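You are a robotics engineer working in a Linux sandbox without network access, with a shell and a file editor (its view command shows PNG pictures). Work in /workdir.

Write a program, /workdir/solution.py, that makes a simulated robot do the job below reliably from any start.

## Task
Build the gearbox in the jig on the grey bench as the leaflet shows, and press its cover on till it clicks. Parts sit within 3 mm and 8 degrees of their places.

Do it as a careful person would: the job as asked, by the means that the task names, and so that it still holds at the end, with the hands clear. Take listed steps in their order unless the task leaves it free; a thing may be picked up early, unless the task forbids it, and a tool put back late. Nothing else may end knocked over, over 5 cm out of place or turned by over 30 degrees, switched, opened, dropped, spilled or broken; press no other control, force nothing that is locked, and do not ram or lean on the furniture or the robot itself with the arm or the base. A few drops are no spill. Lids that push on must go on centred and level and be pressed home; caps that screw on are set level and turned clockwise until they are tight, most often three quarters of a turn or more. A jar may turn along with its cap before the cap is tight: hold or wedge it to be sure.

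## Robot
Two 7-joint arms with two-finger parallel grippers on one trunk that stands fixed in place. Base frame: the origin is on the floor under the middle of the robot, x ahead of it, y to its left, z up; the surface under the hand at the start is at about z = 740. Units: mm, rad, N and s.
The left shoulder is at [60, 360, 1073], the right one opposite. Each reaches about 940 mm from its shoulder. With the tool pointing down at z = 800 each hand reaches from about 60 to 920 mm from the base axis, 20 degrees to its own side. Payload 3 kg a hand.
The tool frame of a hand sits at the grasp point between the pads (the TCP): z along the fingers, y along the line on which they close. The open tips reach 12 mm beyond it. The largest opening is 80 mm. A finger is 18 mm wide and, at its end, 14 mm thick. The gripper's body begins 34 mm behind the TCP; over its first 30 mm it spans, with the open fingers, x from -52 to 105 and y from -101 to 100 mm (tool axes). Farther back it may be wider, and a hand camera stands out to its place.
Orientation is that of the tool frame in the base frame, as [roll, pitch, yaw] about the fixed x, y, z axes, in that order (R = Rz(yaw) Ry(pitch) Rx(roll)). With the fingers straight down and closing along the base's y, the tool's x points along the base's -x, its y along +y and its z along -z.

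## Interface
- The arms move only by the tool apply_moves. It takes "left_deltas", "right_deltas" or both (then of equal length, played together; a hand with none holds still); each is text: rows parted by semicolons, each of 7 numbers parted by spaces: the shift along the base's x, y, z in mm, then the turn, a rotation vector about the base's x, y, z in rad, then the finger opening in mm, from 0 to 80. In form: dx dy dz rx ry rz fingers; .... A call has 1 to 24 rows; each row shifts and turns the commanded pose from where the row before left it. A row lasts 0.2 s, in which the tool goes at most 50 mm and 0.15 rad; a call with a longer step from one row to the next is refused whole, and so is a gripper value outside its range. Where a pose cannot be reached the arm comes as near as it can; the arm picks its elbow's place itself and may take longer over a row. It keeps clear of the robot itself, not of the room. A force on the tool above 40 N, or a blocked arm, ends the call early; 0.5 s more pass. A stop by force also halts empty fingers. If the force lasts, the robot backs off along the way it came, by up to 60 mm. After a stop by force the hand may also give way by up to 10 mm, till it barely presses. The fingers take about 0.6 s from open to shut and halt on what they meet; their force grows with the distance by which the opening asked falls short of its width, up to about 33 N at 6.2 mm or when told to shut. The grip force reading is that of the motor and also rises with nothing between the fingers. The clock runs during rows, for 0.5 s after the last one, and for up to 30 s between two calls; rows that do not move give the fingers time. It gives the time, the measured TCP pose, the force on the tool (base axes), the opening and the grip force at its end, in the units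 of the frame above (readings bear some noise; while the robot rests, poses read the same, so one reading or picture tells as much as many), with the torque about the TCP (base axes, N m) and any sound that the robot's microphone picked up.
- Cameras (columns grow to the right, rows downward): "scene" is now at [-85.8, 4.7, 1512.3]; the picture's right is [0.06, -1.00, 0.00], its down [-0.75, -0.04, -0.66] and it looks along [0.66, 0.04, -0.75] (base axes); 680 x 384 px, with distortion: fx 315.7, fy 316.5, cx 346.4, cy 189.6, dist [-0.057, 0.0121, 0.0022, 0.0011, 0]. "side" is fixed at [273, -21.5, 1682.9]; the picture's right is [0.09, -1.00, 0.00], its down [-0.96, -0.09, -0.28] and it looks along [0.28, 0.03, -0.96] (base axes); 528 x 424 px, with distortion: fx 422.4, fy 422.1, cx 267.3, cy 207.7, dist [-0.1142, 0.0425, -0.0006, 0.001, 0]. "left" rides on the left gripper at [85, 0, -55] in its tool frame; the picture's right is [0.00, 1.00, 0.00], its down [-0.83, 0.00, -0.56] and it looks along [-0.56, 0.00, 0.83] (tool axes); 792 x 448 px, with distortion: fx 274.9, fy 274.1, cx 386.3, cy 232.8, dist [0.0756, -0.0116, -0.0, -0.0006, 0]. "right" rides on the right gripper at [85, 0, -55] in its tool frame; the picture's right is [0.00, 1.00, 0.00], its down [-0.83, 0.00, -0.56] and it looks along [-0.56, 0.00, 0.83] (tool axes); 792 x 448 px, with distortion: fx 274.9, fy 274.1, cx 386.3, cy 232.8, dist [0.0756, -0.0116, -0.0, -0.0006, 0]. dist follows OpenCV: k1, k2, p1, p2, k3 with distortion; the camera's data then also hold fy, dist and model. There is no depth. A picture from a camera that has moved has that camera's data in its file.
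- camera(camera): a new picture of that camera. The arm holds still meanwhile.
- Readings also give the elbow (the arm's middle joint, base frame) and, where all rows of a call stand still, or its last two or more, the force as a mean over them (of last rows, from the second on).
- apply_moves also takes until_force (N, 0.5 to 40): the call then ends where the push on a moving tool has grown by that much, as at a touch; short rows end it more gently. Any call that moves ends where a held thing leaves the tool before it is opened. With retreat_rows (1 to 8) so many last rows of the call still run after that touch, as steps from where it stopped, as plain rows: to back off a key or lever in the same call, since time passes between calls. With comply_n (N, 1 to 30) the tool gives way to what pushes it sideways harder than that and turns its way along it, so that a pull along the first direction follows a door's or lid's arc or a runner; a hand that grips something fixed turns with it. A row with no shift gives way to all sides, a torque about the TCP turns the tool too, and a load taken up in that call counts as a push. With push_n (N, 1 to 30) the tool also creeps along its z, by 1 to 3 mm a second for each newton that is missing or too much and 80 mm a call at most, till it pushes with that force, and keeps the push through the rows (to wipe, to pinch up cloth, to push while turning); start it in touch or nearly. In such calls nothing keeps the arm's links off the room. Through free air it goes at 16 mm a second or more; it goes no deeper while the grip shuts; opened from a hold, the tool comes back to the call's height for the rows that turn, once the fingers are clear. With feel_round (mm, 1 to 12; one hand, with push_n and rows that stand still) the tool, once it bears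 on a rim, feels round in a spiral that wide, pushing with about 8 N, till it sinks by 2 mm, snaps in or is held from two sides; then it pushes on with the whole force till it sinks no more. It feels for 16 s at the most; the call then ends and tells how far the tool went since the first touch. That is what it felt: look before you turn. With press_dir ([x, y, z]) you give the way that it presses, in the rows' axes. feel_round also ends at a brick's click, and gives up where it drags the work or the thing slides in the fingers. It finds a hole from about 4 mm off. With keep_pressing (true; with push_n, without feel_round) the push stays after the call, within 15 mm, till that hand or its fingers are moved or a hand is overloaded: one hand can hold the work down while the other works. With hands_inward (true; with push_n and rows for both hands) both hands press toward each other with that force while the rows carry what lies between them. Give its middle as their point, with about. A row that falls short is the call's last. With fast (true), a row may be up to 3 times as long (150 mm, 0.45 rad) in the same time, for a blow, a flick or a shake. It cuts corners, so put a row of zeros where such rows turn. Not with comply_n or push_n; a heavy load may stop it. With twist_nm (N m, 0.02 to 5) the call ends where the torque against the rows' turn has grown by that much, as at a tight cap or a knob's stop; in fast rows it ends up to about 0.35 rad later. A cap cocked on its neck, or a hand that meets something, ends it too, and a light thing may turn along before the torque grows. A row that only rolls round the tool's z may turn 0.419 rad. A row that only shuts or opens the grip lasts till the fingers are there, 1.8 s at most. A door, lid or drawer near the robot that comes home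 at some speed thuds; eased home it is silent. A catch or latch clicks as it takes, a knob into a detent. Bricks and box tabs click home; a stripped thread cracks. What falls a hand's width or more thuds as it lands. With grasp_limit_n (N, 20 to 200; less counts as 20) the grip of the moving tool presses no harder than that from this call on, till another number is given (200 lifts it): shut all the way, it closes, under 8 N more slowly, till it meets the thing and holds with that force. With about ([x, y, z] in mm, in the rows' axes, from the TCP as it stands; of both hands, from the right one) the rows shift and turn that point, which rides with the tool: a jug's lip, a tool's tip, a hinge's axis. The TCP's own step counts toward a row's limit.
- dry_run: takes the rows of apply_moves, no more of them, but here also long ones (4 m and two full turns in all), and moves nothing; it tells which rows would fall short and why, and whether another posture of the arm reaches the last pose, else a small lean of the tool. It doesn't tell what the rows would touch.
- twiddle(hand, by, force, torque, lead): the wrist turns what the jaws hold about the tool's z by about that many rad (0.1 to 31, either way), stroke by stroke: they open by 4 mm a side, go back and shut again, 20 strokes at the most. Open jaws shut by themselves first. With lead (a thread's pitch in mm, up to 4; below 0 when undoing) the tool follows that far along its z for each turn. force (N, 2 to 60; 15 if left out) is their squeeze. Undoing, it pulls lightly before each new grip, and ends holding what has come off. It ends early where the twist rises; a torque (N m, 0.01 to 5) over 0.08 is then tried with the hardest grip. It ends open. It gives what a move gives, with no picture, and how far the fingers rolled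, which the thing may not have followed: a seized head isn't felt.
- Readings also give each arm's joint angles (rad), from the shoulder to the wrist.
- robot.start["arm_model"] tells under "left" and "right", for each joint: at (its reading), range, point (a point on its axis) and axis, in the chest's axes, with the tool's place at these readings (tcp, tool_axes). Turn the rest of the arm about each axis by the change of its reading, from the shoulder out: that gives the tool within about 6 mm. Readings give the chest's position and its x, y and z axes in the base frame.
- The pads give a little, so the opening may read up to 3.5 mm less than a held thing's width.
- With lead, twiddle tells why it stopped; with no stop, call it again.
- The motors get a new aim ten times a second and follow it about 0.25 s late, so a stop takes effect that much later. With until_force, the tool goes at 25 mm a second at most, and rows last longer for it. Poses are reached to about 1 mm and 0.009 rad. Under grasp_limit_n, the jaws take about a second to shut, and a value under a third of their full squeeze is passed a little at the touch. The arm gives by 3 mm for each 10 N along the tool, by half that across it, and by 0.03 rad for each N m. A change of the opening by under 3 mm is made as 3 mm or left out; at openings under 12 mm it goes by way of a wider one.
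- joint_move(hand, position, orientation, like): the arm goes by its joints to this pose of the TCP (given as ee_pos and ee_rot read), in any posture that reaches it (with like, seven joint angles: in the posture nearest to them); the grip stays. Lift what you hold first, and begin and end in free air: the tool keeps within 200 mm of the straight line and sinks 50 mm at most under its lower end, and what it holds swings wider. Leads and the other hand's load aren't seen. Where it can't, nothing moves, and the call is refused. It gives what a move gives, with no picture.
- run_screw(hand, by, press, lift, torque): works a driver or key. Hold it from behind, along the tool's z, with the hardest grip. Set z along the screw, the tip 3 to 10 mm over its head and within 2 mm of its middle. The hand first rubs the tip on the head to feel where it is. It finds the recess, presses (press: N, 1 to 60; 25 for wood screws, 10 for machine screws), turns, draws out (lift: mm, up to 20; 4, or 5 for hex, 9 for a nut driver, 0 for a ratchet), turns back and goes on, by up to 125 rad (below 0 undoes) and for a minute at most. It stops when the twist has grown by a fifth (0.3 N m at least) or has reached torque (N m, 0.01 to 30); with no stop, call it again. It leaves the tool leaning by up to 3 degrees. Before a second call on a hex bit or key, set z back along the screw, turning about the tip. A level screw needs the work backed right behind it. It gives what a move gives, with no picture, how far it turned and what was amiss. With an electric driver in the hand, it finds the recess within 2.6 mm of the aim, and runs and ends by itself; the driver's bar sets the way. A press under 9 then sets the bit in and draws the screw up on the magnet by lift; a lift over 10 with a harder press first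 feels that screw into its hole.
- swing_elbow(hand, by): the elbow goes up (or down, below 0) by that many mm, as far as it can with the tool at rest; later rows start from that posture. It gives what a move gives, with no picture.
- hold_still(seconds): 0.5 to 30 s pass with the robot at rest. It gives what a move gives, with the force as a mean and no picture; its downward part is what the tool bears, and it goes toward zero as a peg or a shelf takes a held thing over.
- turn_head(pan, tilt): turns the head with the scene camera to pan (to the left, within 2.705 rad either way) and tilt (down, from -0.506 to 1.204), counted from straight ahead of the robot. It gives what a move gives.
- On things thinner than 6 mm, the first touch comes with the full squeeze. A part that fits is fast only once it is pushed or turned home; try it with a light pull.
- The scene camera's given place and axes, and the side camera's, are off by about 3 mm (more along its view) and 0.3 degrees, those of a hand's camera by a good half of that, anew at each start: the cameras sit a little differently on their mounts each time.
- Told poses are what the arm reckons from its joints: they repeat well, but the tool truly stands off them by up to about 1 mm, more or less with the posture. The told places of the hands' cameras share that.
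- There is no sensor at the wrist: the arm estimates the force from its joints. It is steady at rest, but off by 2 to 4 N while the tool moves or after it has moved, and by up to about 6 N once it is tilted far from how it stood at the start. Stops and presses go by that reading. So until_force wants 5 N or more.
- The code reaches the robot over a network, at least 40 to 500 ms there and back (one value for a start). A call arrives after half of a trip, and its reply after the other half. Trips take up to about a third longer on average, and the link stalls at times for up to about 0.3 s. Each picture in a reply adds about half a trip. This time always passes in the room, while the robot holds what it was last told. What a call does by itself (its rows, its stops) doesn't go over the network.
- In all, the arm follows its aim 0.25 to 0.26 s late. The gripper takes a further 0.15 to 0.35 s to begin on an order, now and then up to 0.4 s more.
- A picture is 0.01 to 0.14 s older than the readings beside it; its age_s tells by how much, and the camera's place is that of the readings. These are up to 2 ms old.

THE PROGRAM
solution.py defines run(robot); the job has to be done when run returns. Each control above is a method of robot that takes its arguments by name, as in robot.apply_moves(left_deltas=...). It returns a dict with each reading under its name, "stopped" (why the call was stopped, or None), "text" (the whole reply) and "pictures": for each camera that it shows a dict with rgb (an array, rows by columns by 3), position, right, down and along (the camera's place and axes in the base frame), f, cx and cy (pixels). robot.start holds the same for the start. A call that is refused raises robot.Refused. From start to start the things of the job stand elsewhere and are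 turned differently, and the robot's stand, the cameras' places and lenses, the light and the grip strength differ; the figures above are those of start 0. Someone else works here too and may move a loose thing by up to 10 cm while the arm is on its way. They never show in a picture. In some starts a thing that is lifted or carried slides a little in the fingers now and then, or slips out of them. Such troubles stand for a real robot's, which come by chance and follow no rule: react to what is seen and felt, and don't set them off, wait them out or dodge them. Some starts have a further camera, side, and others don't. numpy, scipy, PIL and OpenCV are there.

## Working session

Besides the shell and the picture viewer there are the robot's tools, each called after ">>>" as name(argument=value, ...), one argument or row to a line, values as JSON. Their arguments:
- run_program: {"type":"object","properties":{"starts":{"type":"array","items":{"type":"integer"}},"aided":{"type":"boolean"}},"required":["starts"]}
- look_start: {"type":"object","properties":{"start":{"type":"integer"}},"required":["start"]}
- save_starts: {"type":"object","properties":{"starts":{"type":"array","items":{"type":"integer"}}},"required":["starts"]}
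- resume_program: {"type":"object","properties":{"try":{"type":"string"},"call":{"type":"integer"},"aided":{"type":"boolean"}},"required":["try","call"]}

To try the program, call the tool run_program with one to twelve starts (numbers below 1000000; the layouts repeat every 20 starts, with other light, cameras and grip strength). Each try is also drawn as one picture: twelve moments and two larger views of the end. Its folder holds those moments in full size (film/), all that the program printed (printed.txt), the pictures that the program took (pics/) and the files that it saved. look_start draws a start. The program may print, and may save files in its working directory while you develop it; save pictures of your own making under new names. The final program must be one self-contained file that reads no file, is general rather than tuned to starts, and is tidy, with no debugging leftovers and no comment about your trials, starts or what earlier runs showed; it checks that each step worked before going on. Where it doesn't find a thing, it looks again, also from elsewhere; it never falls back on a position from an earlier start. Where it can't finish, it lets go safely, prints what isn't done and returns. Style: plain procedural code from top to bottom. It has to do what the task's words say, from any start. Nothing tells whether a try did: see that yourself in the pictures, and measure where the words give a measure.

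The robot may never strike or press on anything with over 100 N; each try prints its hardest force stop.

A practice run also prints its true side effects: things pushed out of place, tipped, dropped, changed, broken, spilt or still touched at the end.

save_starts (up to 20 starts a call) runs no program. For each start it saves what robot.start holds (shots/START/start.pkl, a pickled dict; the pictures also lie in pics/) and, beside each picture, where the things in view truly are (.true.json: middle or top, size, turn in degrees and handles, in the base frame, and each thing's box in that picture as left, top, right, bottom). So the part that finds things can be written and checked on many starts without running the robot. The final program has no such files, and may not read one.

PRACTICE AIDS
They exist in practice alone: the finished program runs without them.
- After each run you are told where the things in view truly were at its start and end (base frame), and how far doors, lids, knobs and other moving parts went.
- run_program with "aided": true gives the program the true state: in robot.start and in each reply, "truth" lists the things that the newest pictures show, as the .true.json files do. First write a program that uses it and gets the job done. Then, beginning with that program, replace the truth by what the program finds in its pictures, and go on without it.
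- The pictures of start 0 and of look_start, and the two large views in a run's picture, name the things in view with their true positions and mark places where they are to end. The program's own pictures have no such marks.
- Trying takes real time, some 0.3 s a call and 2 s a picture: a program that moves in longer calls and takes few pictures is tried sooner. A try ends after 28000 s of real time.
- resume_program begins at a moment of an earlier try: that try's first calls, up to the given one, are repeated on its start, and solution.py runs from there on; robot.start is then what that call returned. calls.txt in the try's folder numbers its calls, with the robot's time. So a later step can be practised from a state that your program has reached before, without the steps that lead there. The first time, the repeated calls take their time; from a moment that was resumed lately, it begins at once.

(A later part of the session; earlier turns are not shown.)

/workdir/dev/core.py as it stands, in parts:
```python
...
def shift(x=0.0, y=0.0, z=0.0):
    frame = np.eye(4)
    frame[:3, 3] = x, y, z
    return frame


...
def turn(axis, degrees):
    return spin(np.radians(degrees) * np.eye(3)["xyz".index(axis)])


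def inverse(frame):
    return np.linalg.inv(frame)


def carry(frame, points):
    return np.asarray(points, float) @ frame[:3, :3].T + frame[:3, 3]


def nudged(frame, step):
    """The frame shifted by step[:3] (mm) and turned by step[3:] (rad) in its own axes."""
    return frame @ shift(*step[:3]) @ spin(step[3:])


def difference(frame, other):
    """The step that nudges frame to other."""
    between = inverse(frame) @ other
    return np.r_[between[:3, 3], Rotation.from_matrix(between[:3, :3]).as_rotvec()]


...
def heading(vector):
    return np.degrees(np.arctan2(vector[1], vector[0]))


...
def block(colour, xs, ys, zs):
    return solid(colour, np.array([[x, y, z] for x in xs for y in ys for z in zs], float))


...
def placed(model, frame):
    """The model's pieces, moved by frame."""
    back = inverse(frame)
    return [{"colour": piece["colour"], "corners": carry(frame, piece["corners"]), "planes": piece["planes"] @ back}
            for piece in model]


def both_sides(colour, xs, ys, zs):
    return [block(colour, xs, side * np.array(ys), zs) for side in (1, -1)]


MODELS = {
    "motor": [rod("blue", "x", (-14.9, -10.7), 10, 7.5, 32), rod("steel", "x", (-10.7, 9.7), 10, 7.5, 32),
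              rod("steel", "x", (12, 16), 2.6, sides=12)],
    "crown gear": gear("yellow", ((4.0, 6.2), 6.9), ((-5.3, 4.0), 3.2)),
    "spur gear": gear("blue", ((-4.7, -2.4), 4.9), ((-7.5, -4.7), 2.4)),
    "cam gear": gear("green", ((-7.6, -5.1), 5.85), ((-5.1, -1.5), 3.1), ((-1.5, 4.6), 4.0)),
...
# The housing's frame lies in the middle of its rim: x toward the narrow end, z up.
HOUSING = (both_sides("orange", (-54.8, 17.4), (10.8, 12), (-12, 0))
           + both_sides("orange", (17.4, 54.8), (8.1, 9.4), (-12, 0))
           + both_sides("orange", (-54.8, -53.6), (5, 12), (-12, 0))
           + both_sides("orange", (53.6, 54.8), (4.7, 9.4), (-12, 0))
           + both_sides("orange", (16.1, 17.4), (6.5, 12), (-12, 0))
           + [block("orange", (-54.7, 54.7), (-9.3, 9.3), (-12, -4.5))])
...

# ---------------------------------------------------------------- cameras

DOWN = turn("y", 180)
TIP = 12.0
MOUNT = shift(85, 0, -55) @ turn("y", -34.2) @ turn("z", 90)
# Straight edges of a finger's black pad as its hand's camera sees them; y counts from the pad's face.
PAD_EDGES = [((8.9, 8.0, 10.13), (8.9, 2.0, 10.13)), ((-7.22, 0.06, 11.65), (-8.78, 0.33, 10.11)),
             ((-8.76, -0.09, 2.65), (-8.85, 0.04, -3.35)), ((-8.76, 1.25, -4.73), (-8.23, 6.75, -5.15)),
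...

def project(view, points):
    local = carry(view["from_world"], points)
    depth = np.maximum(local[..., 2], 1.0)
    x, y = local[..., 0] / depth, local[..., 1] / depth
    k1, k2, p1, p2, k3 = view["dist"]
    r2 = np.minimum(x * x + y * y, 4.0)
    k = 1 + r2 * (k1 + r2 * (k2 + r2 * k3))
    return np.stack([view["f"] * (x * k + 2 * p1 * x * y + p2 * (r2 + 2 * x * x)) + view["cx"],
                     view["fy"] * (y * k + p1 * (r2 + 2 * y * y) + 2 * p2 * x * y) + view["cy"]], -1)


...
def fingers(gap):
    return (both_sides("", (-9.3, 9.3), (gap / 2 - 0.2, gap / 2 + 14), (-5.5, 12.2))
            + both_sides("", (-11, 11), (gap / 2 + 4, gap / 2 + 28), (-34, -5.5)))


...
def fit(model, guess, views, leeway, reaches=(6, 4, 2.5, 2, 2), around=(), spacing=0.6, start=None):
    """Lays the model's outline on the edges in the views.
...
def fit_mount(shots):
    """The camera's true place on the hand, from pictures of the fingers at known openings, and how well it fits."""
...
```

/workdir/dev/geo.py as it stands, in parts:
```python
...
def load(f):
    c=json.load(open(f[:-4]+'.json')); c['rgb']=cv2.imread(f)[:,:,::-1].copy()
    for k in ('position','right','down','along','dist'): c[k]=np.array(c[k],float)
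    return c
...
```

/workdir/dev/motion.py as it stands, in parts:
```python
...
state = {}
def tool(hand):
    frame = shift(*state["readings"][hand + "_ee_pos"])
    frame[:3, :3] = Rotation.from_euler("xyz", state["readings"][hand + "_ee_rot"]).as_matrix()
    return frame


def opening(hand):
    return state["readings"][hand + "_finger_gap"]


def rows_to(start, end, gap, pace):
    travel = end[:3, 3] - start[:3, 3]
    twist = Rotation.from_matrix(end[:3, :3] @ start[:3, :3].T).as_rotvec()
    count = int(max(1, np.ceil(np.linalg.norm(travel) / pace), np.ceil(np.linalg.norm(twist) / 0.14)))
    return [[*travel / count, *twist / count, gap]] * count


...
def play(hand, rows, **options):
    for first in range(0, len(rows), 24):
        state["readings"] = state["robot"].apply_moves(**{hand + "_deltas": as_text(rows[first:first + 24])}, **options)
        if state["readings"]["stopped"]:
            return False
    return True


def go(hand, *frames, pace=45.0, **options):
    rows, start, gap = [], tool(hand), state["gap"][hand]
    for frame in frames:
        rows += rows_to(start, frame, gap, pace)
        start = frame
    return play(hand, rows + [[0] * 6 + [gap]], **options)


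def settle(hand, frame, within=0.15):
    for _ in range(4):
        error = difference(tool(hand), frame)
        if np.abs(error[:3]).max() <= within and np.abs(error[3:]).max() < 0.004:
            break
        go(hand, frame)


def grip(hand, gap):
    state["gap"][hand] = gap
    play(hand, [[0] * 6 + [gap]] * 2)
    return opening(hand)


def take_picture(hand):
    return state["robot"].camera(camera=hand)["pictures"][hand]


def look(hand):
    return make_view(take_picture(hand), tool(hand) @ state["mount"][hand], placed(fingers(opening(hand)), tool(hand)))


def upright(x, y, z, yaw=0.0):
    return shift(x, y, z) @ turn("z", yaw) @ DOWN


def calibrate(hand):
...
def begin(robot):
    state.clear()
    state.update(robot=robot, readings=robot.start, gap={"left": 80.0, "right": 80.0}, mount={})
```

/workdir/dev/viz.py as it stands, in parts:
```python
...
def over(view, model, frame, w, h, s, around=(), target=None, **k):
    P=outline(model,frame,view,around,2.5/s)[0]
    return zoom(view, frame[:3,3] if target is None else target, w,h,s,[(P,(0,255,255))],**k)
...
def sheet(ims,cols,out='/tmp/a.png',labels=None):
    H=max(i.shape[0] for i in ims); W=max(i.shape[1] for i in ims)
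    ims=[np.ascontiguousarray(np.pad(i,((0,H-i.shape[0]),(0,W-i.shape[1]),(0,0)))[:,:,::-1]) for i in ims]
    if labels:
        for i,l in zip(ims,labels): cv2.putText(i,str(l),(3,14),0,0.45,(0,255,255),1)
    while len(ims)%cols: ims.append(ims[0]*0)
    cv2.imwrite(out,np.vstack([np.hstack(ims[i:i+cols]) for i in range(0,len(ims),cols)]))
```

View /tmp/a.png

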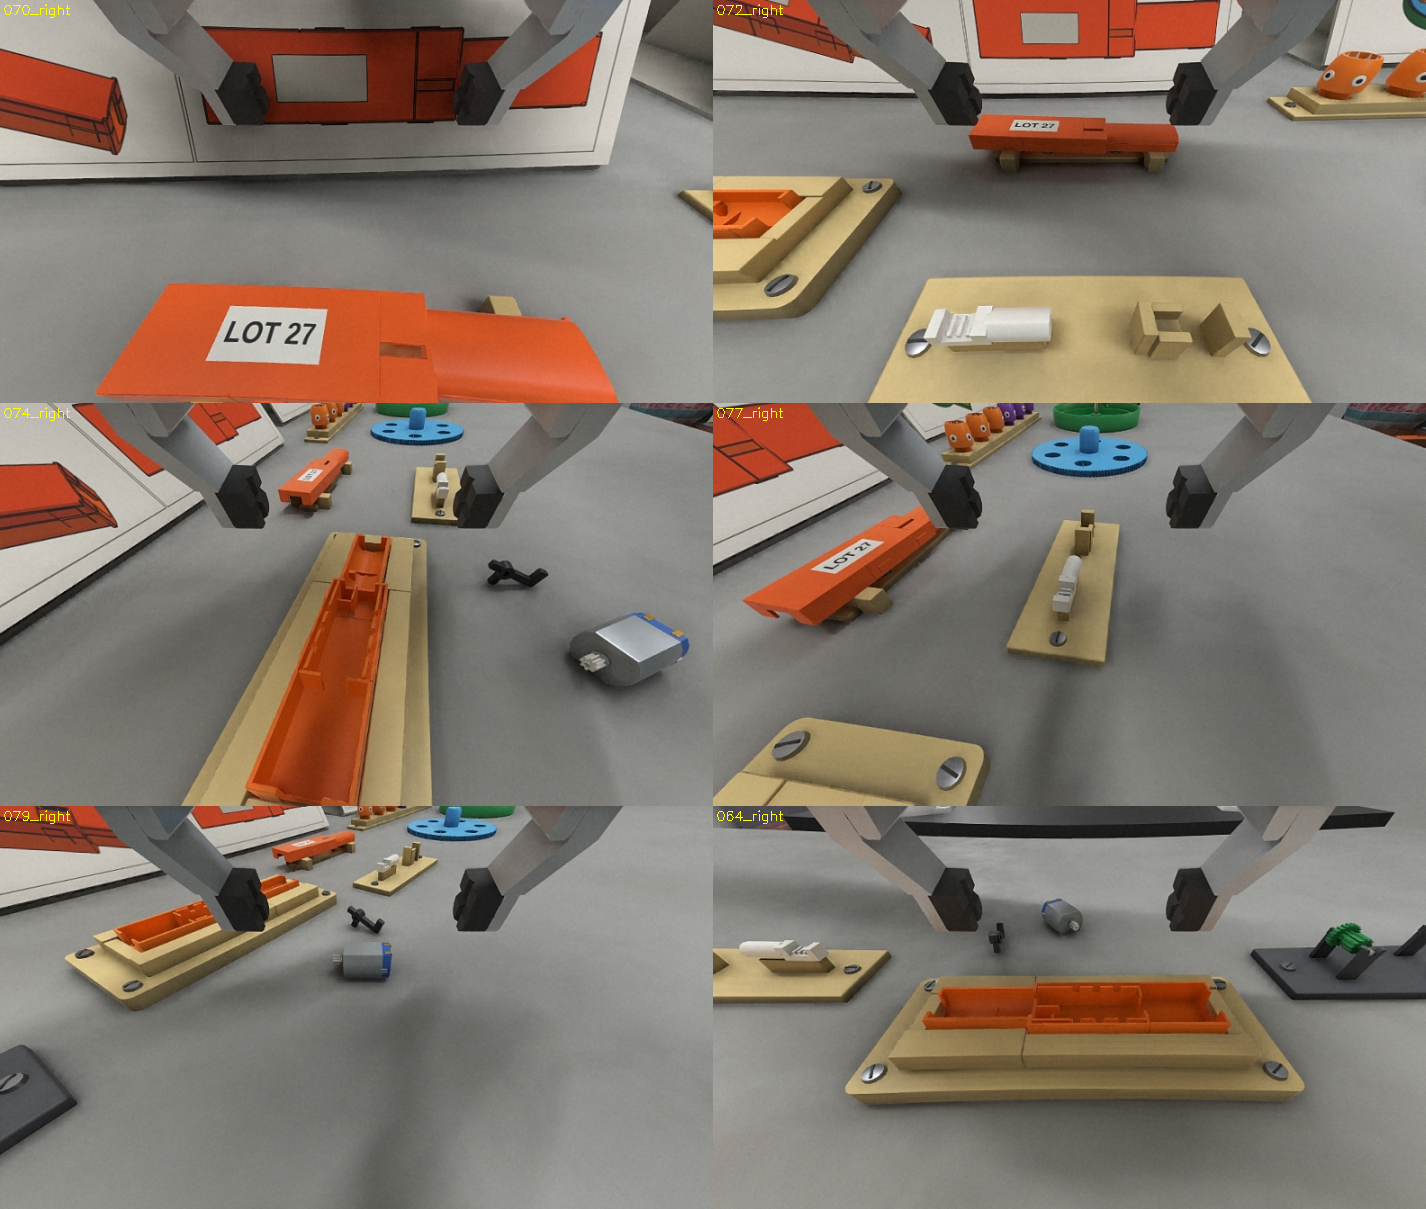

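```bash
cd /workdir; python - <<'E'
s=open('dev/core.py').read()
a=s.index('HOUSING = (both_sides'); b=s.index('# ---------------------------------------------------------------- cameras')
s=s[:a]+'''HOUSING = [block("orange", (-54.8, 17.3), (-11.8, 11.8), (-12, 0)), block("orange", (0, 54.8), (-9.2, 9.2), (-12, 0))]
JIG = [block("", (-66, 66), (-24, 24), (-12, -4)), block("", (-56, -52), (-5.5, 5.5), (-12, 0.2)),
       block("", (52, 56), (-5.5, 5.5), (-12, 0.2))]


'''+s[b:]
s=s.replace('TIP = 12.0','TIP = 12.4')
open('dev/core.py','w').write(s)
s=open('dev/motion.py').read()
a=s.index('def go(hand'); b=s.index('def grip(hand')
s=s[:a]+'''def go(hand, *frames, pace=45.0, **options):
    """Moves through the frames in straight lines. Returns whether the hand got there unhindered."""
    rows, start, gap = [], state["aim"][hand], state["gap"][hand]
    if np.any(np.abs(difference(start, tool(hand))) > [1.5] * 3 + [0.015] * 3):
        start = tool(hand)
    for frame in frames:
        rows += rows_to(start, frame, gap, pace)
        start = frame
    arrived = play(hand, rows + [[0] * 6 + [gap]], **options)
    state["aim"][hand] = start if arrived else tool(hand)
    return arrived


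def settle(hand, held, goal, within):
    """Brings held (a frame in the tool's axes) to goal, to within so many mm along the goal's axes.

    The joints move in small steps, so slightly different aims are tried till one lands well.
    """
    bias = np.zeros(6)
    for attempt in range(30):
        dither = state["random"].uniform(-1, 1, 6) * [0.2, 0.2, 0.2, 0.005, 0.005, 0.005] * (attempt > 0)
        if not go(hand, nudged(goal, bias + dither) @ inverse(held), pace=8):
            return False
        error = difference(goal, tool(hand) @ held)
        state['log'].append(error)
        if np.all(np.abs(error[:3]) <= np.array(within) * (1 + attempt / 20)):
            return True
        bias = np.clip(bias - error / (attempt + 3), *np.outer([-1, 1], [1.5] * 3 + [0.015] * 3))
    return False


'''+s[b:]
s=s.replace('''mount={})
''','''mount={}, log=[],
                 random=np.random.default_rng(0))
    state["aim"] = {hand: tool(hand) for hand in ("left", "right")}
''')
open('dev/motion.py','w').write(s)
E
cat > dev/dbg.py <<'E'


import pickle
np.set_printoptions(precision=2, suppress=True, linewidth=170)
KEEP = []
def truth(name):
    for r in (state.get('pic', {}), state['readings'], state['robot'].start):
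        for t in r.get('truth', []):
            if name in t['name'] and 'game' not in t['name']: return t
def dd(a, b):
    d = difference(a, b); d[3:] *= 57.3; return d
def force(h): return np.array(state['readings'][h + '_wrist_force'])
def take_picture(hand):
    state['pic'] = state["robot"].camera(camera=hand)
    return state['pic']["pictures"][hand]
def keep(tag, views, name, frame):
    KEEP.append((tag, [dict(v, maps={}) for v in views], name, frame))
    pickle.dump(KEEP, open('keep.pkl', 'wb'))
def tframe(name):
    t = truth(name); F = shift(*t['centre']) @ turn('z', t['yaw'])
    if 'crown' in name: F = F @ turn('x', t['tilt'])
    if 'lever' in name: F = F @ turn('y', t['tilt']) @ shift(-5, 0, .75)
    if 'cover' in name: F = F @ shift(0, 0, -4.5)
    if 'housing' in name: F = F @ shift(0, 0, 6)
    return F
def tprint(name, H):
    t = truth(name)
    if t: print('   truth', name, carry(inverse(H), t['centre']), t['yaw'], t['tilt'])
def high(F, z=830):
    G = F.copy(); G[2, 3] = max(z, F[2, 3]); return G
def travel(h, F, z=830):
    ok = go(h, high(tool(h), z), high(F, z), F)
    if not ok: print('TRAVEL', state['readings']['stopped'])
    return ok
def look_round(h, P, yaw, offs=((0, -50), (0, 50), (10, 0)), z=785):
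    V = []
    for dx, dy in offs:
        F = shift(P[0], P[1], z) @ turn('z', yaw) @ shift(dx, dy, 0) @ DOWN
        (travel if not V else go)(h, F); V.append(look(h))
    return V
def find_housing(h, yaw=0):
    g = tframe('housing'); V = look_round(h, g[:3, 3], yaw, z=795)
    F, s = fit(HOUSING, g, V, (3, 3, 3, .05, .05, 1), around=placed(JIG, g), spacing=1.)
    print('housing', h, yaw, dd(g, F), round(s, 2)); keep('housing', V, 'housing', F)
    return F
def start_up(robot, hands=('left', 'right')):
    begin(robot)
    for h, sg in (('left', 1), ('right', -1)):
        if h in hands:
            go(h, upright(400, sg * 420, 850)); print('cal', calibrate(h))
        go(h, upright(400, sg * 500, 1000))
def park(h):
    go(h, high(tool(h), 900), upright(400, 500 if h == 'left' else -500, 1000))
E
cat > dev/e1.py <<'E'


SEAT = {'motor': shift(-37.6, 0, -3.2), 'crown gear': shift(-17.5, 0, -2.2), 'spur gear': shift(-9, 0, -2.2), 'cam gear': shift(-.5, 0, -2.2),
        'plunger': shift(36, 0, -6), 'lever': shift(12.6, 5.2, -3), 'cover': shift(0, 0, 0)}
def pick(h, name, grasp, width, squeeze=3, spare=10, lee=(3, 3, 3, 3, 3, 3)):
    g = tframe(name); yaw = heading(-(g @ grasp)[:3, 0])
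    grip(h, 80)
    V = look_round(h, g[:3, 3], yaw, ((0, -40), (0, 40), (15, 0)), z=g[2, 3] + 35)
    F, s = fit(MODELS[name], g, V, lee); print(name, 'found', dd(g, F), round(s, 2)); keep('found', V, name, F)
    grip(h, width + spare)
    G = F @ grasp
    go(h, G @ shift(z=-15))
    n = len(state['log']); ok = settle(h, inverse(grasp), F, (.4, .4, .3)); print('  settle', ok, len(state['log']) - n, dd(F, tool(h) @ inverse(grasp)), force(h))
    held = inverse(tool(h)) @ F
    gap = grip(h, width - squeeze); print('  gap', gap, state['readings'][h + '_finger_force'], force(h))
    go(h, shift(z=15) @ tool(h), pace=6); go(h, shift(z=25) @ tool(h))
    v = look(h); F2, s = fit(MODELS[name], tool(h) @ held, [v], (1, 1, 1, 4, 4, 4), spacing=.4)
    print('  in hand', dd(tool(h) @ held, F2), round(s, 2), opening(h)); keep('hand', [v], name, F2)
    return held, inverse(tool(h)) @ F2
def put(h, name, held, H, tipz, off=(0, 0), spare=4):
    S = H @ SEAT[name] @ shift(*off)
    T = S @ inverse(held)
    low = min(carry(T, [[x, y, TIP] for x in (-8, 8) for y in (-10, 10)])[:, 2])
    R = shift(z=H[2, 3] + tipz - low) @ S
    print('  drop', R[2, 3] - S[2, 3])
    travel(h, shift(z=12) @ R @ inverse(held))
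    v = look(h); F2, s = fit(HOUSING, H, [v], (2, 2, .05, .05, .05, 1), around=placed(JIG, H) + placed(MODELS[name], tool(h) @ held), spacing=1.)
    print('  housing again', dd(H, F2), round(s, 2))
    n = len(state['log']); ok = settle(h, held, R, (.3, .25, .4)); print('  settle', ok, len(state['log']) - n, dd(R, tool(h) @ held), force(h))
    keep('above', [look(h)], name, tool(h) @ held)
    grip(h, opening(h) + spare)
    go(h, shift(z=15) @ tool(h), pace=8); grip(h, 80)
    V = look_round(h, S[:3, 3], heading(-tool(h)[:3, 0]), ((0, -40), (0, 40), (50, 0)), z=795)
    F, s = fit(MODELS[name], S, V, (2, 2, 2, 4, 4, 4), around=placed(WALLS, H), spacing=.4)
    print('  seated', dd(H @ SEAT[name], F), round(s, 2)); keep('seated', V, name, F); tprint(name, H)
WALLS = (both_sides("", (-54.8, 17.4), (10.8, 12), (-12, 0)) + both_sides("", (17.4, 54.8), (8.1, 9.4), (-12, 0))
         + both_sides("", (-26, 17), (8.5, 9.5), (-12, 0)))
def run(robot):
    start_up(robot, ('left',)); h = 'left'
    H = find_housing(h, 0); find_housing(h, -90); find_housing(h, 90)
    H = shift(z=.8) @ H
    grasp = shift(-2, 0, TIP - 2) @ DOWN
    a, b = pick(h, 'motor', grasp, 20)
    put(h, 'motor', a, H, 1.0)
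    g = tframe('crown'); 
    yaw = 90
    grasp = shift(0, 5.1, 0) @ turn('x', -truth('crown')['tilt']) @ shift(0, -3, TIP - 2) @ turn('z', yaw) @ DOWN
    a, b = pick(h, 'crown gear', grasp, 13.8)
    put(h, 'crown gear', a, H, 3.)
    a, b = pick(h, 'spur gear', shift(0, -3.5, TIP - 2) @ turn('z', 90) @ DOWN, 9.8)
    put(h, 'spur gear', a, H, 5.5)
    a, b = pick(h, 'cam gear', shift(0, -6.3, TIP - 2) @ turn('z', 90) @ DOWN, 11.7)
    put(h, 'cam gear', a, H, 3.5)
    print(np.array(state['log'])[:, :3].std(0))
E
cat dev/core.py dev/motion.py dev/dbg.py dev/e1.py > solution.py
```

```text
(no output)
```

>>> run_program(
  starts=[15],
  aided=true,
)

```text
start 15: the program ran to its end; ended at 292 s after 298 calls; force stops 0; side effects: none; picture: runs/010_start15/film.png
truly, at the start (base frame, mm): pinion motor middle [518.0, -28.0, 748.0], turned 33.0 degrees; yellow crown gear middle [649.0, 150.0, 745.0], turned 37.0 degrees; blue spur gear middle [575.0, 197.0, 760.0], turned -90.0 degrees; green cam gear middle [575.0, 113.0, 760.0], turned -90.0 degrees; white plunger middle [575.0, -160.0, 757.0], turned 90.0 degrees; black lever middle [543.0, -69.0, 747.0], turned -176.0 degrees; labelled cover middle [676.0, -181.0, 754.0], turned -93.0 degrees; pond disc middle [600.0, -405.0, 754.0], turned -90.0 degrees; orange fish middle [730.0, -360.0, 759.0], turned -140.0 degrees; orange fish middle [730.0, -404.0, 759.0], turned -90.0 degrees; orange fish middle [730.0, -448.0, 759.0], turned -40.0 degrees; purple fish middle [730.0, -492.0, 759.0], turned -115.0 degrees; purple fish middle [730.0, -536.0, 759.0], turned -65.0 degrees; open housing middle [615.0, -20.0, 754.0], turned -90.0 degrees; gearbox leaflet middle [850.0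, -94.0, 873.0], turned -87.0 degrees; purple fish middle [730.0, -580.0, 759.0], turned -15.0 degrees
truly, at the end (base frame, mm): pinion motor middle [614.0, 19.0, 757.0], turned -90.0 degrees; yellow crown gear middle [607.0, 77.0, 746.0], turned -21.0 degrees; blue spur gear middle [575.0, 197.0, 760.0], turned -90.0 degrees; green cam gear middle [575.0, 113.0, 760.0], turned -90.0 degrees; white plunger middle [575.0, -160.0, 757.0], turned 90.0 degrees; black lever middle [543.0, -69.0, 747.0], turned -176.0 degrees; labelled cover middle [676.0, -181.0, 754.0], turned -93.0 degrees; open housing middle [615.0, -19.0, 754.0], turned -90.0 degrees; gearbox leaflet middle [850.0, -94.0, 873.0], turned -87.0 degrees; pond disc middle [600.0, -405.0, 754.0], turned -90.0 degrees; game tub middle [615.0, -619.0, 755.0], turned -90.0 degrees; orange fish middle [730.0, -360.0, 759.0], turned -140.0 degrees; purple fish middle [730.0, -492.0, 759.0], turned -115.0 degrees; game motor middle [566.0, -781.0, 748.0], turned -4.0 degrees; purple fish middle [730.0, -536.0, 759.0], turned -65.0 degrees; orange fish middle [730.0, -448.0, 759.0], turned -40.0 degrees
cal 0.96428573
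housing left 0 [-0.32 -0.55 -1.34 -0.   -0.    0.12] 0.84
housing left -90 [-0.42 -0.68 -1.34 -0.    0.05  0.08] 0.84
housing left 90 [-0.43 -0.16 -1.18  0.   -0.04  0.03] 0.93
motor found [-0.05  0.87 -2.18  0.66  0.15  0.48] 0.78
  settle True 3 [ 0.28 -0.29 -0.23 -0.34  0.25  0.01] [-0.1  0.9 -0.6]
  gap 19.0 11.8 [-0.1  0.9 -0.7]
  in hand [ 1.1   1.02 -0.37  4.15 -0.13  6.08] 0.91 19.0
  drop 6.516150167478941
  housing again [-2.99 -0.34  0.   -0.    0.01 -0.1 ] 0.89
  settle True 2 [ 0.05 -0.01  0.34  0.14  0.26  0.29] [0.5 1.4 0.8]
  seated [-1.15 -1.04 -1.02  0.44 -0.39  0.16] 0.56
   truth motor [-38.68  -0.37  -2.46] -90.0 0
crown gear found [-0.73  0.13 -2.09 -5.52 -0.03 -5.71] 0.97
  settle True 17 [ 0.64  0.6   0.14  0.01 -0.09 -0.02] [1.4 1.2 0.2]
  gap 12.2 9.0 [1.3 1.2 0.3]
  in hand [ 0.79  0.28  0.98  0.59 -0.01  0.57] 0.96 12.2
  drop 9.068550972215007
  housing again [-0.54 -0.22  0.   -0.    0.    0.24] 1.0
  settle False 30 [-82.69  -4.56  48.4    9.36  15.79  85.76] [0.7 0.8 0.6]
  seated [ -0.45   1.06   1.07 -13.57  -1.02  12.06] 0.16
   truth crown gear [-96.69  -7.25 -13.45] -21.0 90
spur gear found [-0.52 -0.41 -1.61 -0.91  0.08  1.34] 1.0
  settle False 30 [139.6   34.61  61.79   0.56  -0.37  80.75] [ 1.   2.3 -1.2]
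  gap 7.1 0.0 [ 1.   2.3 -1.2]
  in hand [-0.  0.  0. -0.  0.  0.] 0.0 7.1
  drop -51.95571889501275
  housing again [ 0.36 -0.08  0.02 -0.    0.    0.04] 0.94
  settle False 30 [-47.22 -10.15  25.89   0.99  -0.07   3.45] [1.4 1.4 0. ]
  seated [ 0.56 -0.52  2.5  -0.21 -0.08 -0.45] 0.1
   truth spur gear [-216.76  -39.      0.55] -90.0 0
cam gear found [-1.78 -1.07 -2.76 -0.94 -0.27  1.89] 0.91
  settle False 30 [69.16 42.02 62.46  0.9  -0.38 80.43] [0.7 0.1 0.2]
  gap 8.5 0.0 [ 0.6 -0.1  0.2]
  in hand [-0.01  0.07  0.02  0.04 -0.    0.03] 0.0 8.5
  drop -54.52073893317731
  housing again [ 0.79 -0.74  0.02  0.    0.   -0.04] 0.86
  settle False 30 [-36.81  -5.89  21.38   1.08   0.02   3.82] [-0.1  2.1 -1.4]
  seated [-0.89  0.78  1.31  1.04  0.02  0.64] 0.0
   truth cam gear [-132.76  -39.17    0.55] -90.0 0
[85.57 22.35 20.85]
```

```bash
cd /workdir; sed -n 60,125p runs/010_start15/calls.txt | cut -c1-220
```

```text
60 77.6 s apply_moves
61 77.8 s camera
62 79.1 s apply_moves
63 79.2 s camera
64 81.0 s apply_moves
65 82.0 s apply_moves
66 83.3 s apply_moves
67 84.4 s apply_moves
68 85.4 s apply_moves
69 86.5 s apply_moves
70 87.5 s apply_moves
71 88.6 s apply_moves
72 89.6 s apply_moves
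73 90.7 s apply_moves
74 91.7 s apply_moves
75 92.8 s apply_moves
76 93.8 s apply_moves
77 94.9 s apply_moves
78 95.9 s apply_moves
79 97.0 s apply_moves
80 98.0 s apply_moves
81 99.1 s apply_moves
82 100.2 s apply_moves
83 101.6 s apply_moves
84 103.0 s apply_moves
85 104.1 s apply_moves
86 104.3 s camera
87 106.5 s apply_moves
88 106.6 s camera
89 107.6 s apply_moves
90 108.4 s apply_moves
91 109.3 s apply_moves
92 110.1 s apply_moves
93 111.0 s apply_moves
94 111.8 s apply_moves
95 112.7 s apply_moves
96 113.5 s apply_moves
97 114.4 s apply_moves
98 115.3 s apply_moves
99 116.1 s apply_moves
100 117.0 s apply_moves
101 117.8 s apply_moves
102 118.7 s apply_moves
103 119.5 s apply_moves
104 120.4 s apply_moves
105 121.2 s apply_moves
106 122.1 s apply_moves
107 122.9 s apply_moves
108 123.8 s apply_moves
109 124.6 s apply_moves
110 125.5 s apply_moves
111 126.3 s apply_moves
112 127.2 s apply_moves
113 128.0 s apply_moves
114 128.9 s apply_moves
115 129.7 s apply_moves
116 130.6 s apply_moves
117 131.4 s apply_moves
118 132.3 s apply_moves
119 132.4 s camera
120 133.6 s apply_moves
121 134.9 s apply_moves
122 136.7 s apply_moves
123 138.6 s apply_moves
124 138.7 s camera
125 140.1 s apply_moves
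```

View /workdir/runs/010_start15/film.png

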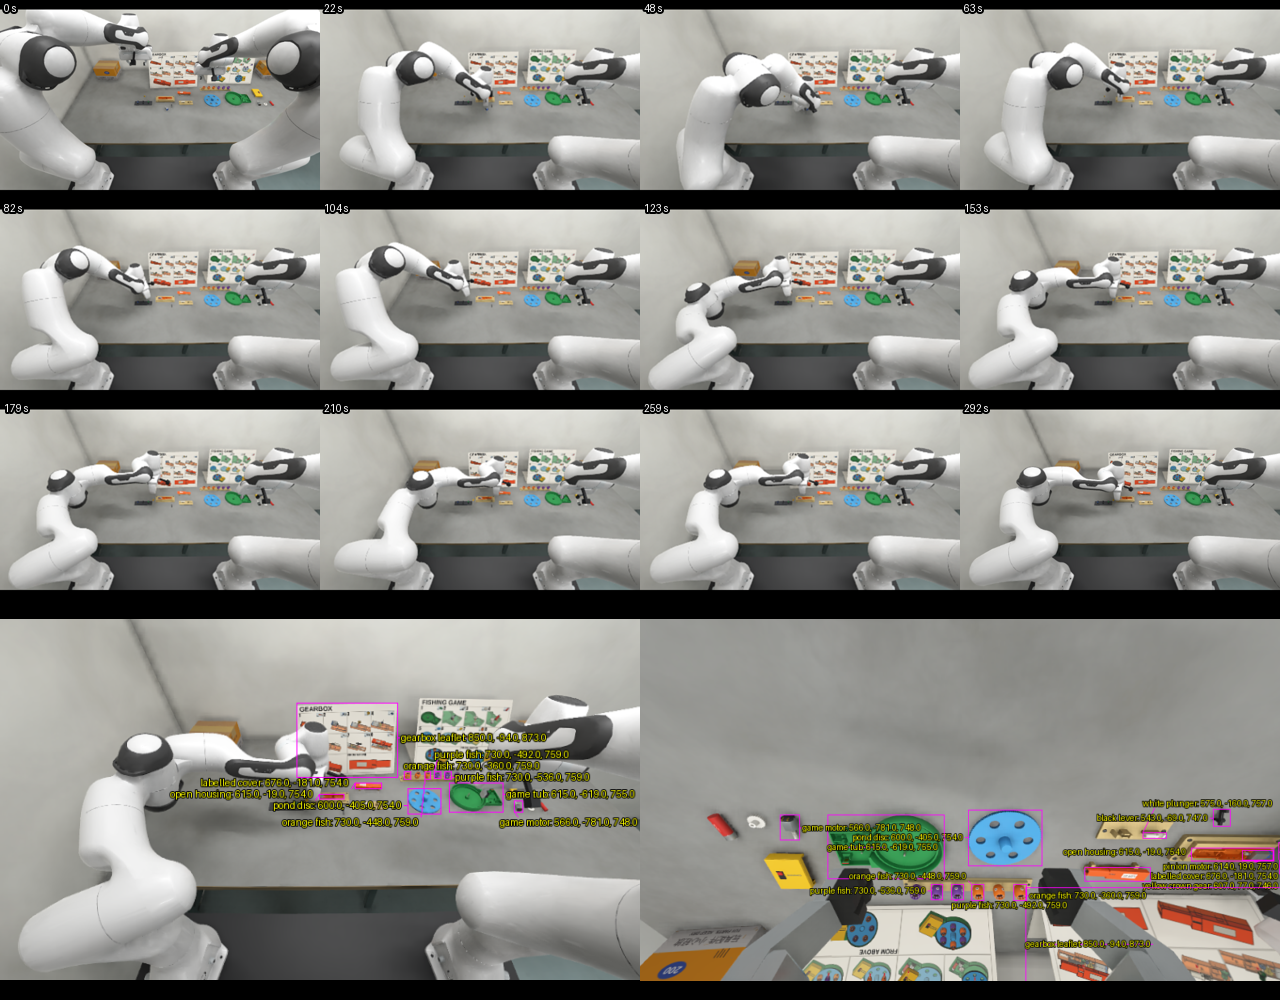

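```bash
cd /workdir; cat > dev/show.py <<'E'
import sys; sys.path.insert(0,'/workdir/dev')
from viz import *
import pickle
K=pickle.load(open(sys.argv[1]+'/keep.pkl','rb'))
ims=[];lab=[]
sel=sys.argv[2:]
for i,(tag,V,name,F) in enumerate(K):
    if name=='housing' or not any(all(w in tag+' '+name for w in s.split('+')) for s in sel): continue
    for v in V:
        e={'motor':50,'cover':130,'plunger':44,'lever':40}.get(name,34)
        ims.append(over(v,MODELS[name],F,e,e*.8,330/e,right=-v['camera'][:3,0])); lab.append(f'{i} {tag} {name}')
sheet(ims,4,labels=lab)
E
python dev/show.py runs/010_start15 motor found+crown hand+crown; python - <<'E'
import sys; sys.path.insert(0,'dev')
from viz import *
import pickle
R=[]
for s in range(20):
    st=pickle.load(open(f'shots/{s}/start.pkl','rb'))
    for h in ('left','right'):
        m,sh=fit_mount([(st['pictures'][h],80.)])
        if sh>.6: R.append(np.r_[m[:3,3]-MOUNT[:3,3],difference(MOUNT,m)[:3]])
R=np.array(R); print(len(R),R.mean(0),R.std(0)/len(R)**.5)
print(st['arm_model']['left'])
E
```

```text
40 [-0.12 -0.09  0.8  -0.09 -0.35  0.73] [0.26 0.16 0.31 0.16 0.14 0.38]
{'at': [0.14451, -0.11188, 0.11676, 2.25706, 0.01571, 0.99554, 0.25237], 'range': [[-2.86234, 2.86234], [-1.72788, 1.72788], [-2.86234, 2.86234], [0.10472, 3.03687], [-2.86234, 2.86234], [-0.57596, 3.12414], [-3.64774, 2.07694]], 'point': [[60.0, 360.0, 0.0], [60.0, 360.0, 0.0], [25.1, 365.1, 314.0], [104.3, 343.8, 323.2], [459.4, 251.0, 183.5], [459.4, 251.0, 183.5], [544.7, 229.1, 76.5]], 'axis': [[0.0, 0.0, -1.0], [0.144, 0.9896, 0.0], [0.1104, -0.0161, -0.9938], [0.2576, 0.9662, 0.013], [-0.8126, 0.2093, 0.544], [0.2494, 0.9684, -0.0001], [-0.0001, 0.0002, 1.0]], 'slides': [False, False, False, False, False, False, False], 'tcp': [544.7, 229.0, -23.5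], 'tool_axes': [[-1.0, -0.0004, -0.0001], [-0.0004, 1.0, -0.0002], [0.0001, -0.0002, -1.0]]}
```

View /tmp/a.png

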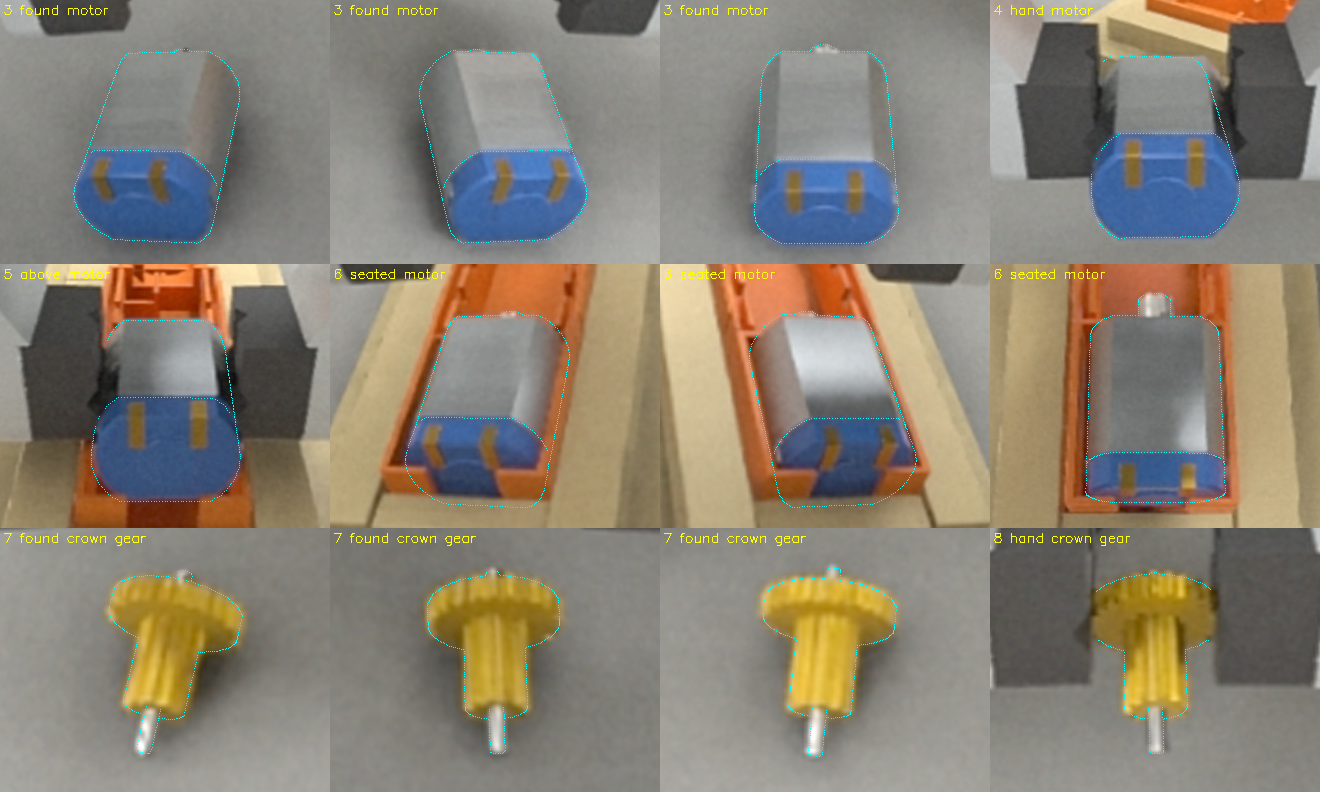

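```bash
cd /workdir; python - <<'E'
s=open('dev/core.py').read()
a=s.index('PAD_EDGES = ['); b=s.index('def project(')
s=s[:a]+'''PAD_EDGES = [((8.9, 8.0, 9.33), (8.9, 2.0, 9.33)), ((-7.22, 0.06, 10.85), (-8.78, 0.33, 9.31)),
             ((-8.76, -0.09, 1.85), (-8.85, 0.04, -4.15)), ((-8.76, 1.25, -5.53), (-8.23, 6.75, -5.95)),
             ((-5.87, 7.92, -6.05), (4.62, 7.89, -6.11)), ((8.87, 9.34, -2.83), (8.75, 9.36, 7.26))]


'''+s[b:]
s=s.replace("(-5.5, 12.2)","(-6.3, 11.4)").replace("(-34, -5.5)","(-34, -6.3)")
open('dev/core.py','w').write(s)
s=open('dev/motion.py').read()
s=s.replace('''def settle(''','''def wrist_angle(hand, frame):
    """How far the wrist is turned from the middle of its range at this pose, in degrees."""
    side = 1 if hand == "left" else -1
    bearing = heading(frame[:3, 3] - [60, 360 * side, 0])
    return (heading(frame[:3, 1]) - 90 - bearing + 45 * side + 180) % 360 - 180


def swing(hand, start, end):
    """Frames on the way from start to end, such that the wrist turns within its range."""
    first, last = wrist_angle(hand, start), wrist_angle(hand, end)
    frames = []
    for share in (1 / 3, 2 / 3):
        frame = shift(*(start[:3, 3] + share * (end[:3, 3] - start[:3, 3]))) @ DOWN
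        frames.append(frame @ turn("z", wrist_angle(hand, frame) - first - share * (last - first)))
    return (frames if abs(last - first) > 90 else []) + [end]


def settle(''')
s=s.replace('''    state["aim"][hand] = start if arrived else tool(hand)
''','''    arrived = arrived and np.all(np.abs(difference(start, tool(hand))) < [4] * 3 + [0.04] * 3)
    state["aim"][hand] = start if arrived else tool(hand)
''')
open('dev/motion.py','w').write(s)
s=open('dev/dbg.py').read()
s=s.replace("ok = go(h, high(tool(h), z), high(F, z), F)","ok = go(h, high(tool(h), z), *swing(h, high(tool(h), z), high(F, z)), F)").replace("print('TRAVEL', state['readings']['stopped'])","raise Exception('TRAVEL ' + state['readings']['text'][:300])")
s=s.replace("go(h, high(tool(h), 900), upright(400, 500 if h == 'left' else -500, 1000))","travel(h, upright(400, 500 if h == 'left' else -500, 1000), 900)")
open('dev/dbg.py','w').write(s)
s=open('dev/e1.py').read()
s=s.replace("""    H = find_housing(h, 0); find_housing(h, -90); find_housing(h, 90)
    H = shift(z=.8) @ H
""","    H = find_housing(h, -90)\n").replace("(1, 1, 1, 4, 4, 4), spacing","(1, 1, 1, 4, 4, 4) if 'gear' in name else (1, .2, 1, 2, 3, .5), spacing")
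s=s.replace("    put(h, 'crown gear', a, H, 3.)","    H = find_housing(h, 0)\n    put(h, 'crown gear', b, H, 3.)").replace("'spur gear', a","'spur gear', b").replace("'cam gear', a","'cam gear', b")
s=s.replace("put(h, 'crown gear', b, H, 3.)","put(h, 'crown gear', b, H, 5.)")
open('dev/e1.py','w').write(s)
E
cat dev/core.py dev/motion.py dev/dbg.py dev/e1.py > solution.py
```

```text
(no output)
```

>>> run_program(
  starts=[14],
  aided=true,
)

```text
start 14: the program ran to its end; ended at 217 s after 198 calls; force stops 1, the hardest at 42 N; side effects: none; picture: runs/011_start14/film.png
truly, at the start (base frame, mm): pinion motor middle [515.0, 97.0, 748.0], turned -17.0 degrees; yellow crown gear middle [548.0, -153.0, 746.0], turned 128.0 degrees; blue spur gear middle [575.0, 197.0, 760.0], turned -90.0 degrees; green cam gear middle [575.0, 113.0, 760.0], turned -90.0 degrees; white plunger middle [575.0, -160.0, 757.0], turned 90.0 degrees; black lever middle [513.0, -240.0, 747.0], turned 118.0 degrees; labelled cover middle [675.0, -185.0, 754.0], turned -90.0 degrees; orange fish middle [730.0, -360.0, 759.0], turned -140.0 degrees; open housing middle [615.0, -20.0, 754.0], turned -90.0 degrees; pond disc middle [600.0, -405.0, 754.0], turned -90.0 degrees; orange fish middle [730.0, -404.0, 759.0], turned -90.0 degrees; gearbox leaflet middle [854.0, -62.0, 873.0], turned -78.0 degrees; orange fish middle [730.0, -448.0, 759.0], turned -40.0 degrees; purple fish middle [730.0, -492.0, 759.0], turned -115.0 degrees
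truly, at the end (base frame, mm): pinion motor middle [616.0, 17.0, 757.0], turned -89.0 degrees; yellow crown gear middle [613.0, -6.0, 758.0], turned -116.0 degrees; blue spur gear middle [614.0, -18.0, 754.0], turned 170.0 degrees; green cam gear middle [616.0, -20.0, 763.0], turned -91.0 degrees; white plunger middle [575.0, -160.0, 757.0], turned 90.0 degrees; black lever middle [513.0, -240.0, 747.0], turned 118.0 degrees; labelled cover middle [675.0, -185.0, 754.0], turned -90.0 degrees; open housing middle [615.0, -20.0, 754.0], turned -90.0 degrees; gearbox leaflet middle [854.0, -62.0, 873.0], turned -78.0 degrees; pond disc middle [600.0, -405.0, 754.0], turned -90.0 degrees; orange fish middle [730.0, -360.0, 759.0], turned -140.0 degrees; game tub middle [615.0, -619.0, 755.0], turned -90.0 degrees; orange fish middle [730.0, -404.0, 759.0], turned -90.0 degrees; purple fish middle [730.0, -492.0, 759.0], turned -115.0 degrees; game motor middle [566.0, -781.0, 748.0], turned -4.0 degrees; purple fish middle [730.0, -536.0, 759.0], turned -65.0 degrees
cal 0.96428573
housing left -90 [-0.26 -0.04  0.25  0.02  0.02 -0.04] 0.83
motor found [ 0.37 -0.86 -1.02 -0.13  0.03  0.45] 0.85
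  settle True 2 [-0.03 -0.03  0.21  0.22  0.26 -0.27] [ 0.  -1.3  0.7]
  gap 19.2 7.8 [ 0.1 -1.3  0.7]
  in hand [ 1.41 -0.01 -0.44  0.1  -0.42 -0.12] 1.0 19.2
  drop 6.044259841767939
  housing again [-0.19  0.09  0.02 -0.    0.    0.03] 0.87
  settle True 25 [-0.08  0.37  0.68 -0.03 -0.45  0.21] [ 0.4 -0.6  0.8]
  seated [ 1.78  0.39 -0.43 -0.64 -0.36  0.92] 0.65
   truth motor [-36.74   1.01  -3.27] -89.0 0
crown gear found [ 0.02  0.58  0.54  0.17 -1.67 -0.34] 0.98
  settle False 14 [-0.22  0.95  0.71  0.06  0.49  0.33] [-2.4  2.7  4.7]
  gap 12.5 5.4 [0.5 0.8 0.5]
  in hand [-0.26  1.84 -1.6   0.94 -1.39  0.04] 0.89 12.5
housing left 0 [ 0.65 -0.17  0.44  0.   -0.01  0.05] 0.74
  drop 7.6063334665813045
  housing again [ 0.02 -0.25 -0.02  0.    0.01  0.04] 0.75
  settle True 14 [ 0.01 -0.14 -0.56 -0.32 -0.36  0.24] [-0.9  0.6 -0.5]
  seated [ 0.99 -1.23  2.33 -9.27 -0.06 -9.57] 0.15
   truth crown gear [-13.65   0.18  -2.44] -121.0 56
spur gear found [-0.08  0.35  0.16  1.89  0.4   0.97] 0.78
  settle True 1 [-0.06  0.38 -0.25 -0.01  0.05  0.04] [ 0.1 -0.2  0.4]
  gap 8.5 6.2 [ 0.2 -0.3  0.4]
  in hand [-0.    0.85 -0.15  7.26 -0.92 -1.02] 0.76 8.5
  drop 10.474848394425067
  housing again [-0.21 -0.2  -0.    0.    0.01 -0.23] 0.8
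  settle True 4 [ 0.27  0.14 -0.14 -0.36 -0.44 -0.39] [ 1.3 -0.3  1.1]
  seated [ 2.06 -1.38 -0.29 -6.95  0.43  9.36] 0.3
   truth spur gear [-2.65 -0.83 -6.44] 170.0 101
cam gear found [-0.34  0.35 -0.18 -0.36  0.3   0.16] 0.69
  settle True 4 [ 0.32 -0.03  0.13 -0.04  0.31 -0.07] [0.9 1.3 1.2]
  gap 10.6 5.6 [0.9 1.3 1.1]
  in hand [ 0.27  0.46 -0.22 -5.02  0.22 -0.4 ] 0.41 10.6
  drop 8.636844201261738
  housing again [-0.18  0.33  0.02  0.    0.    0.01] 0.65
  settle True 14 [-0.49 -0.24 -0.5  -0.   -0.1  -0.49] [0.8 0.3 0.6]
  seated [ -0.39   1.04   4.49 -16.88   2.19  -2.84] 0.82
   truth cam gear [-0.65  1.17  2.56] -91.0 20
[0.3  0.35 0.68]
```

```bash
cd /workdir; python dev/show.py runs/011_start14 crown spur hand+cam above+cam seated+cam
```

```text
(no output)
```

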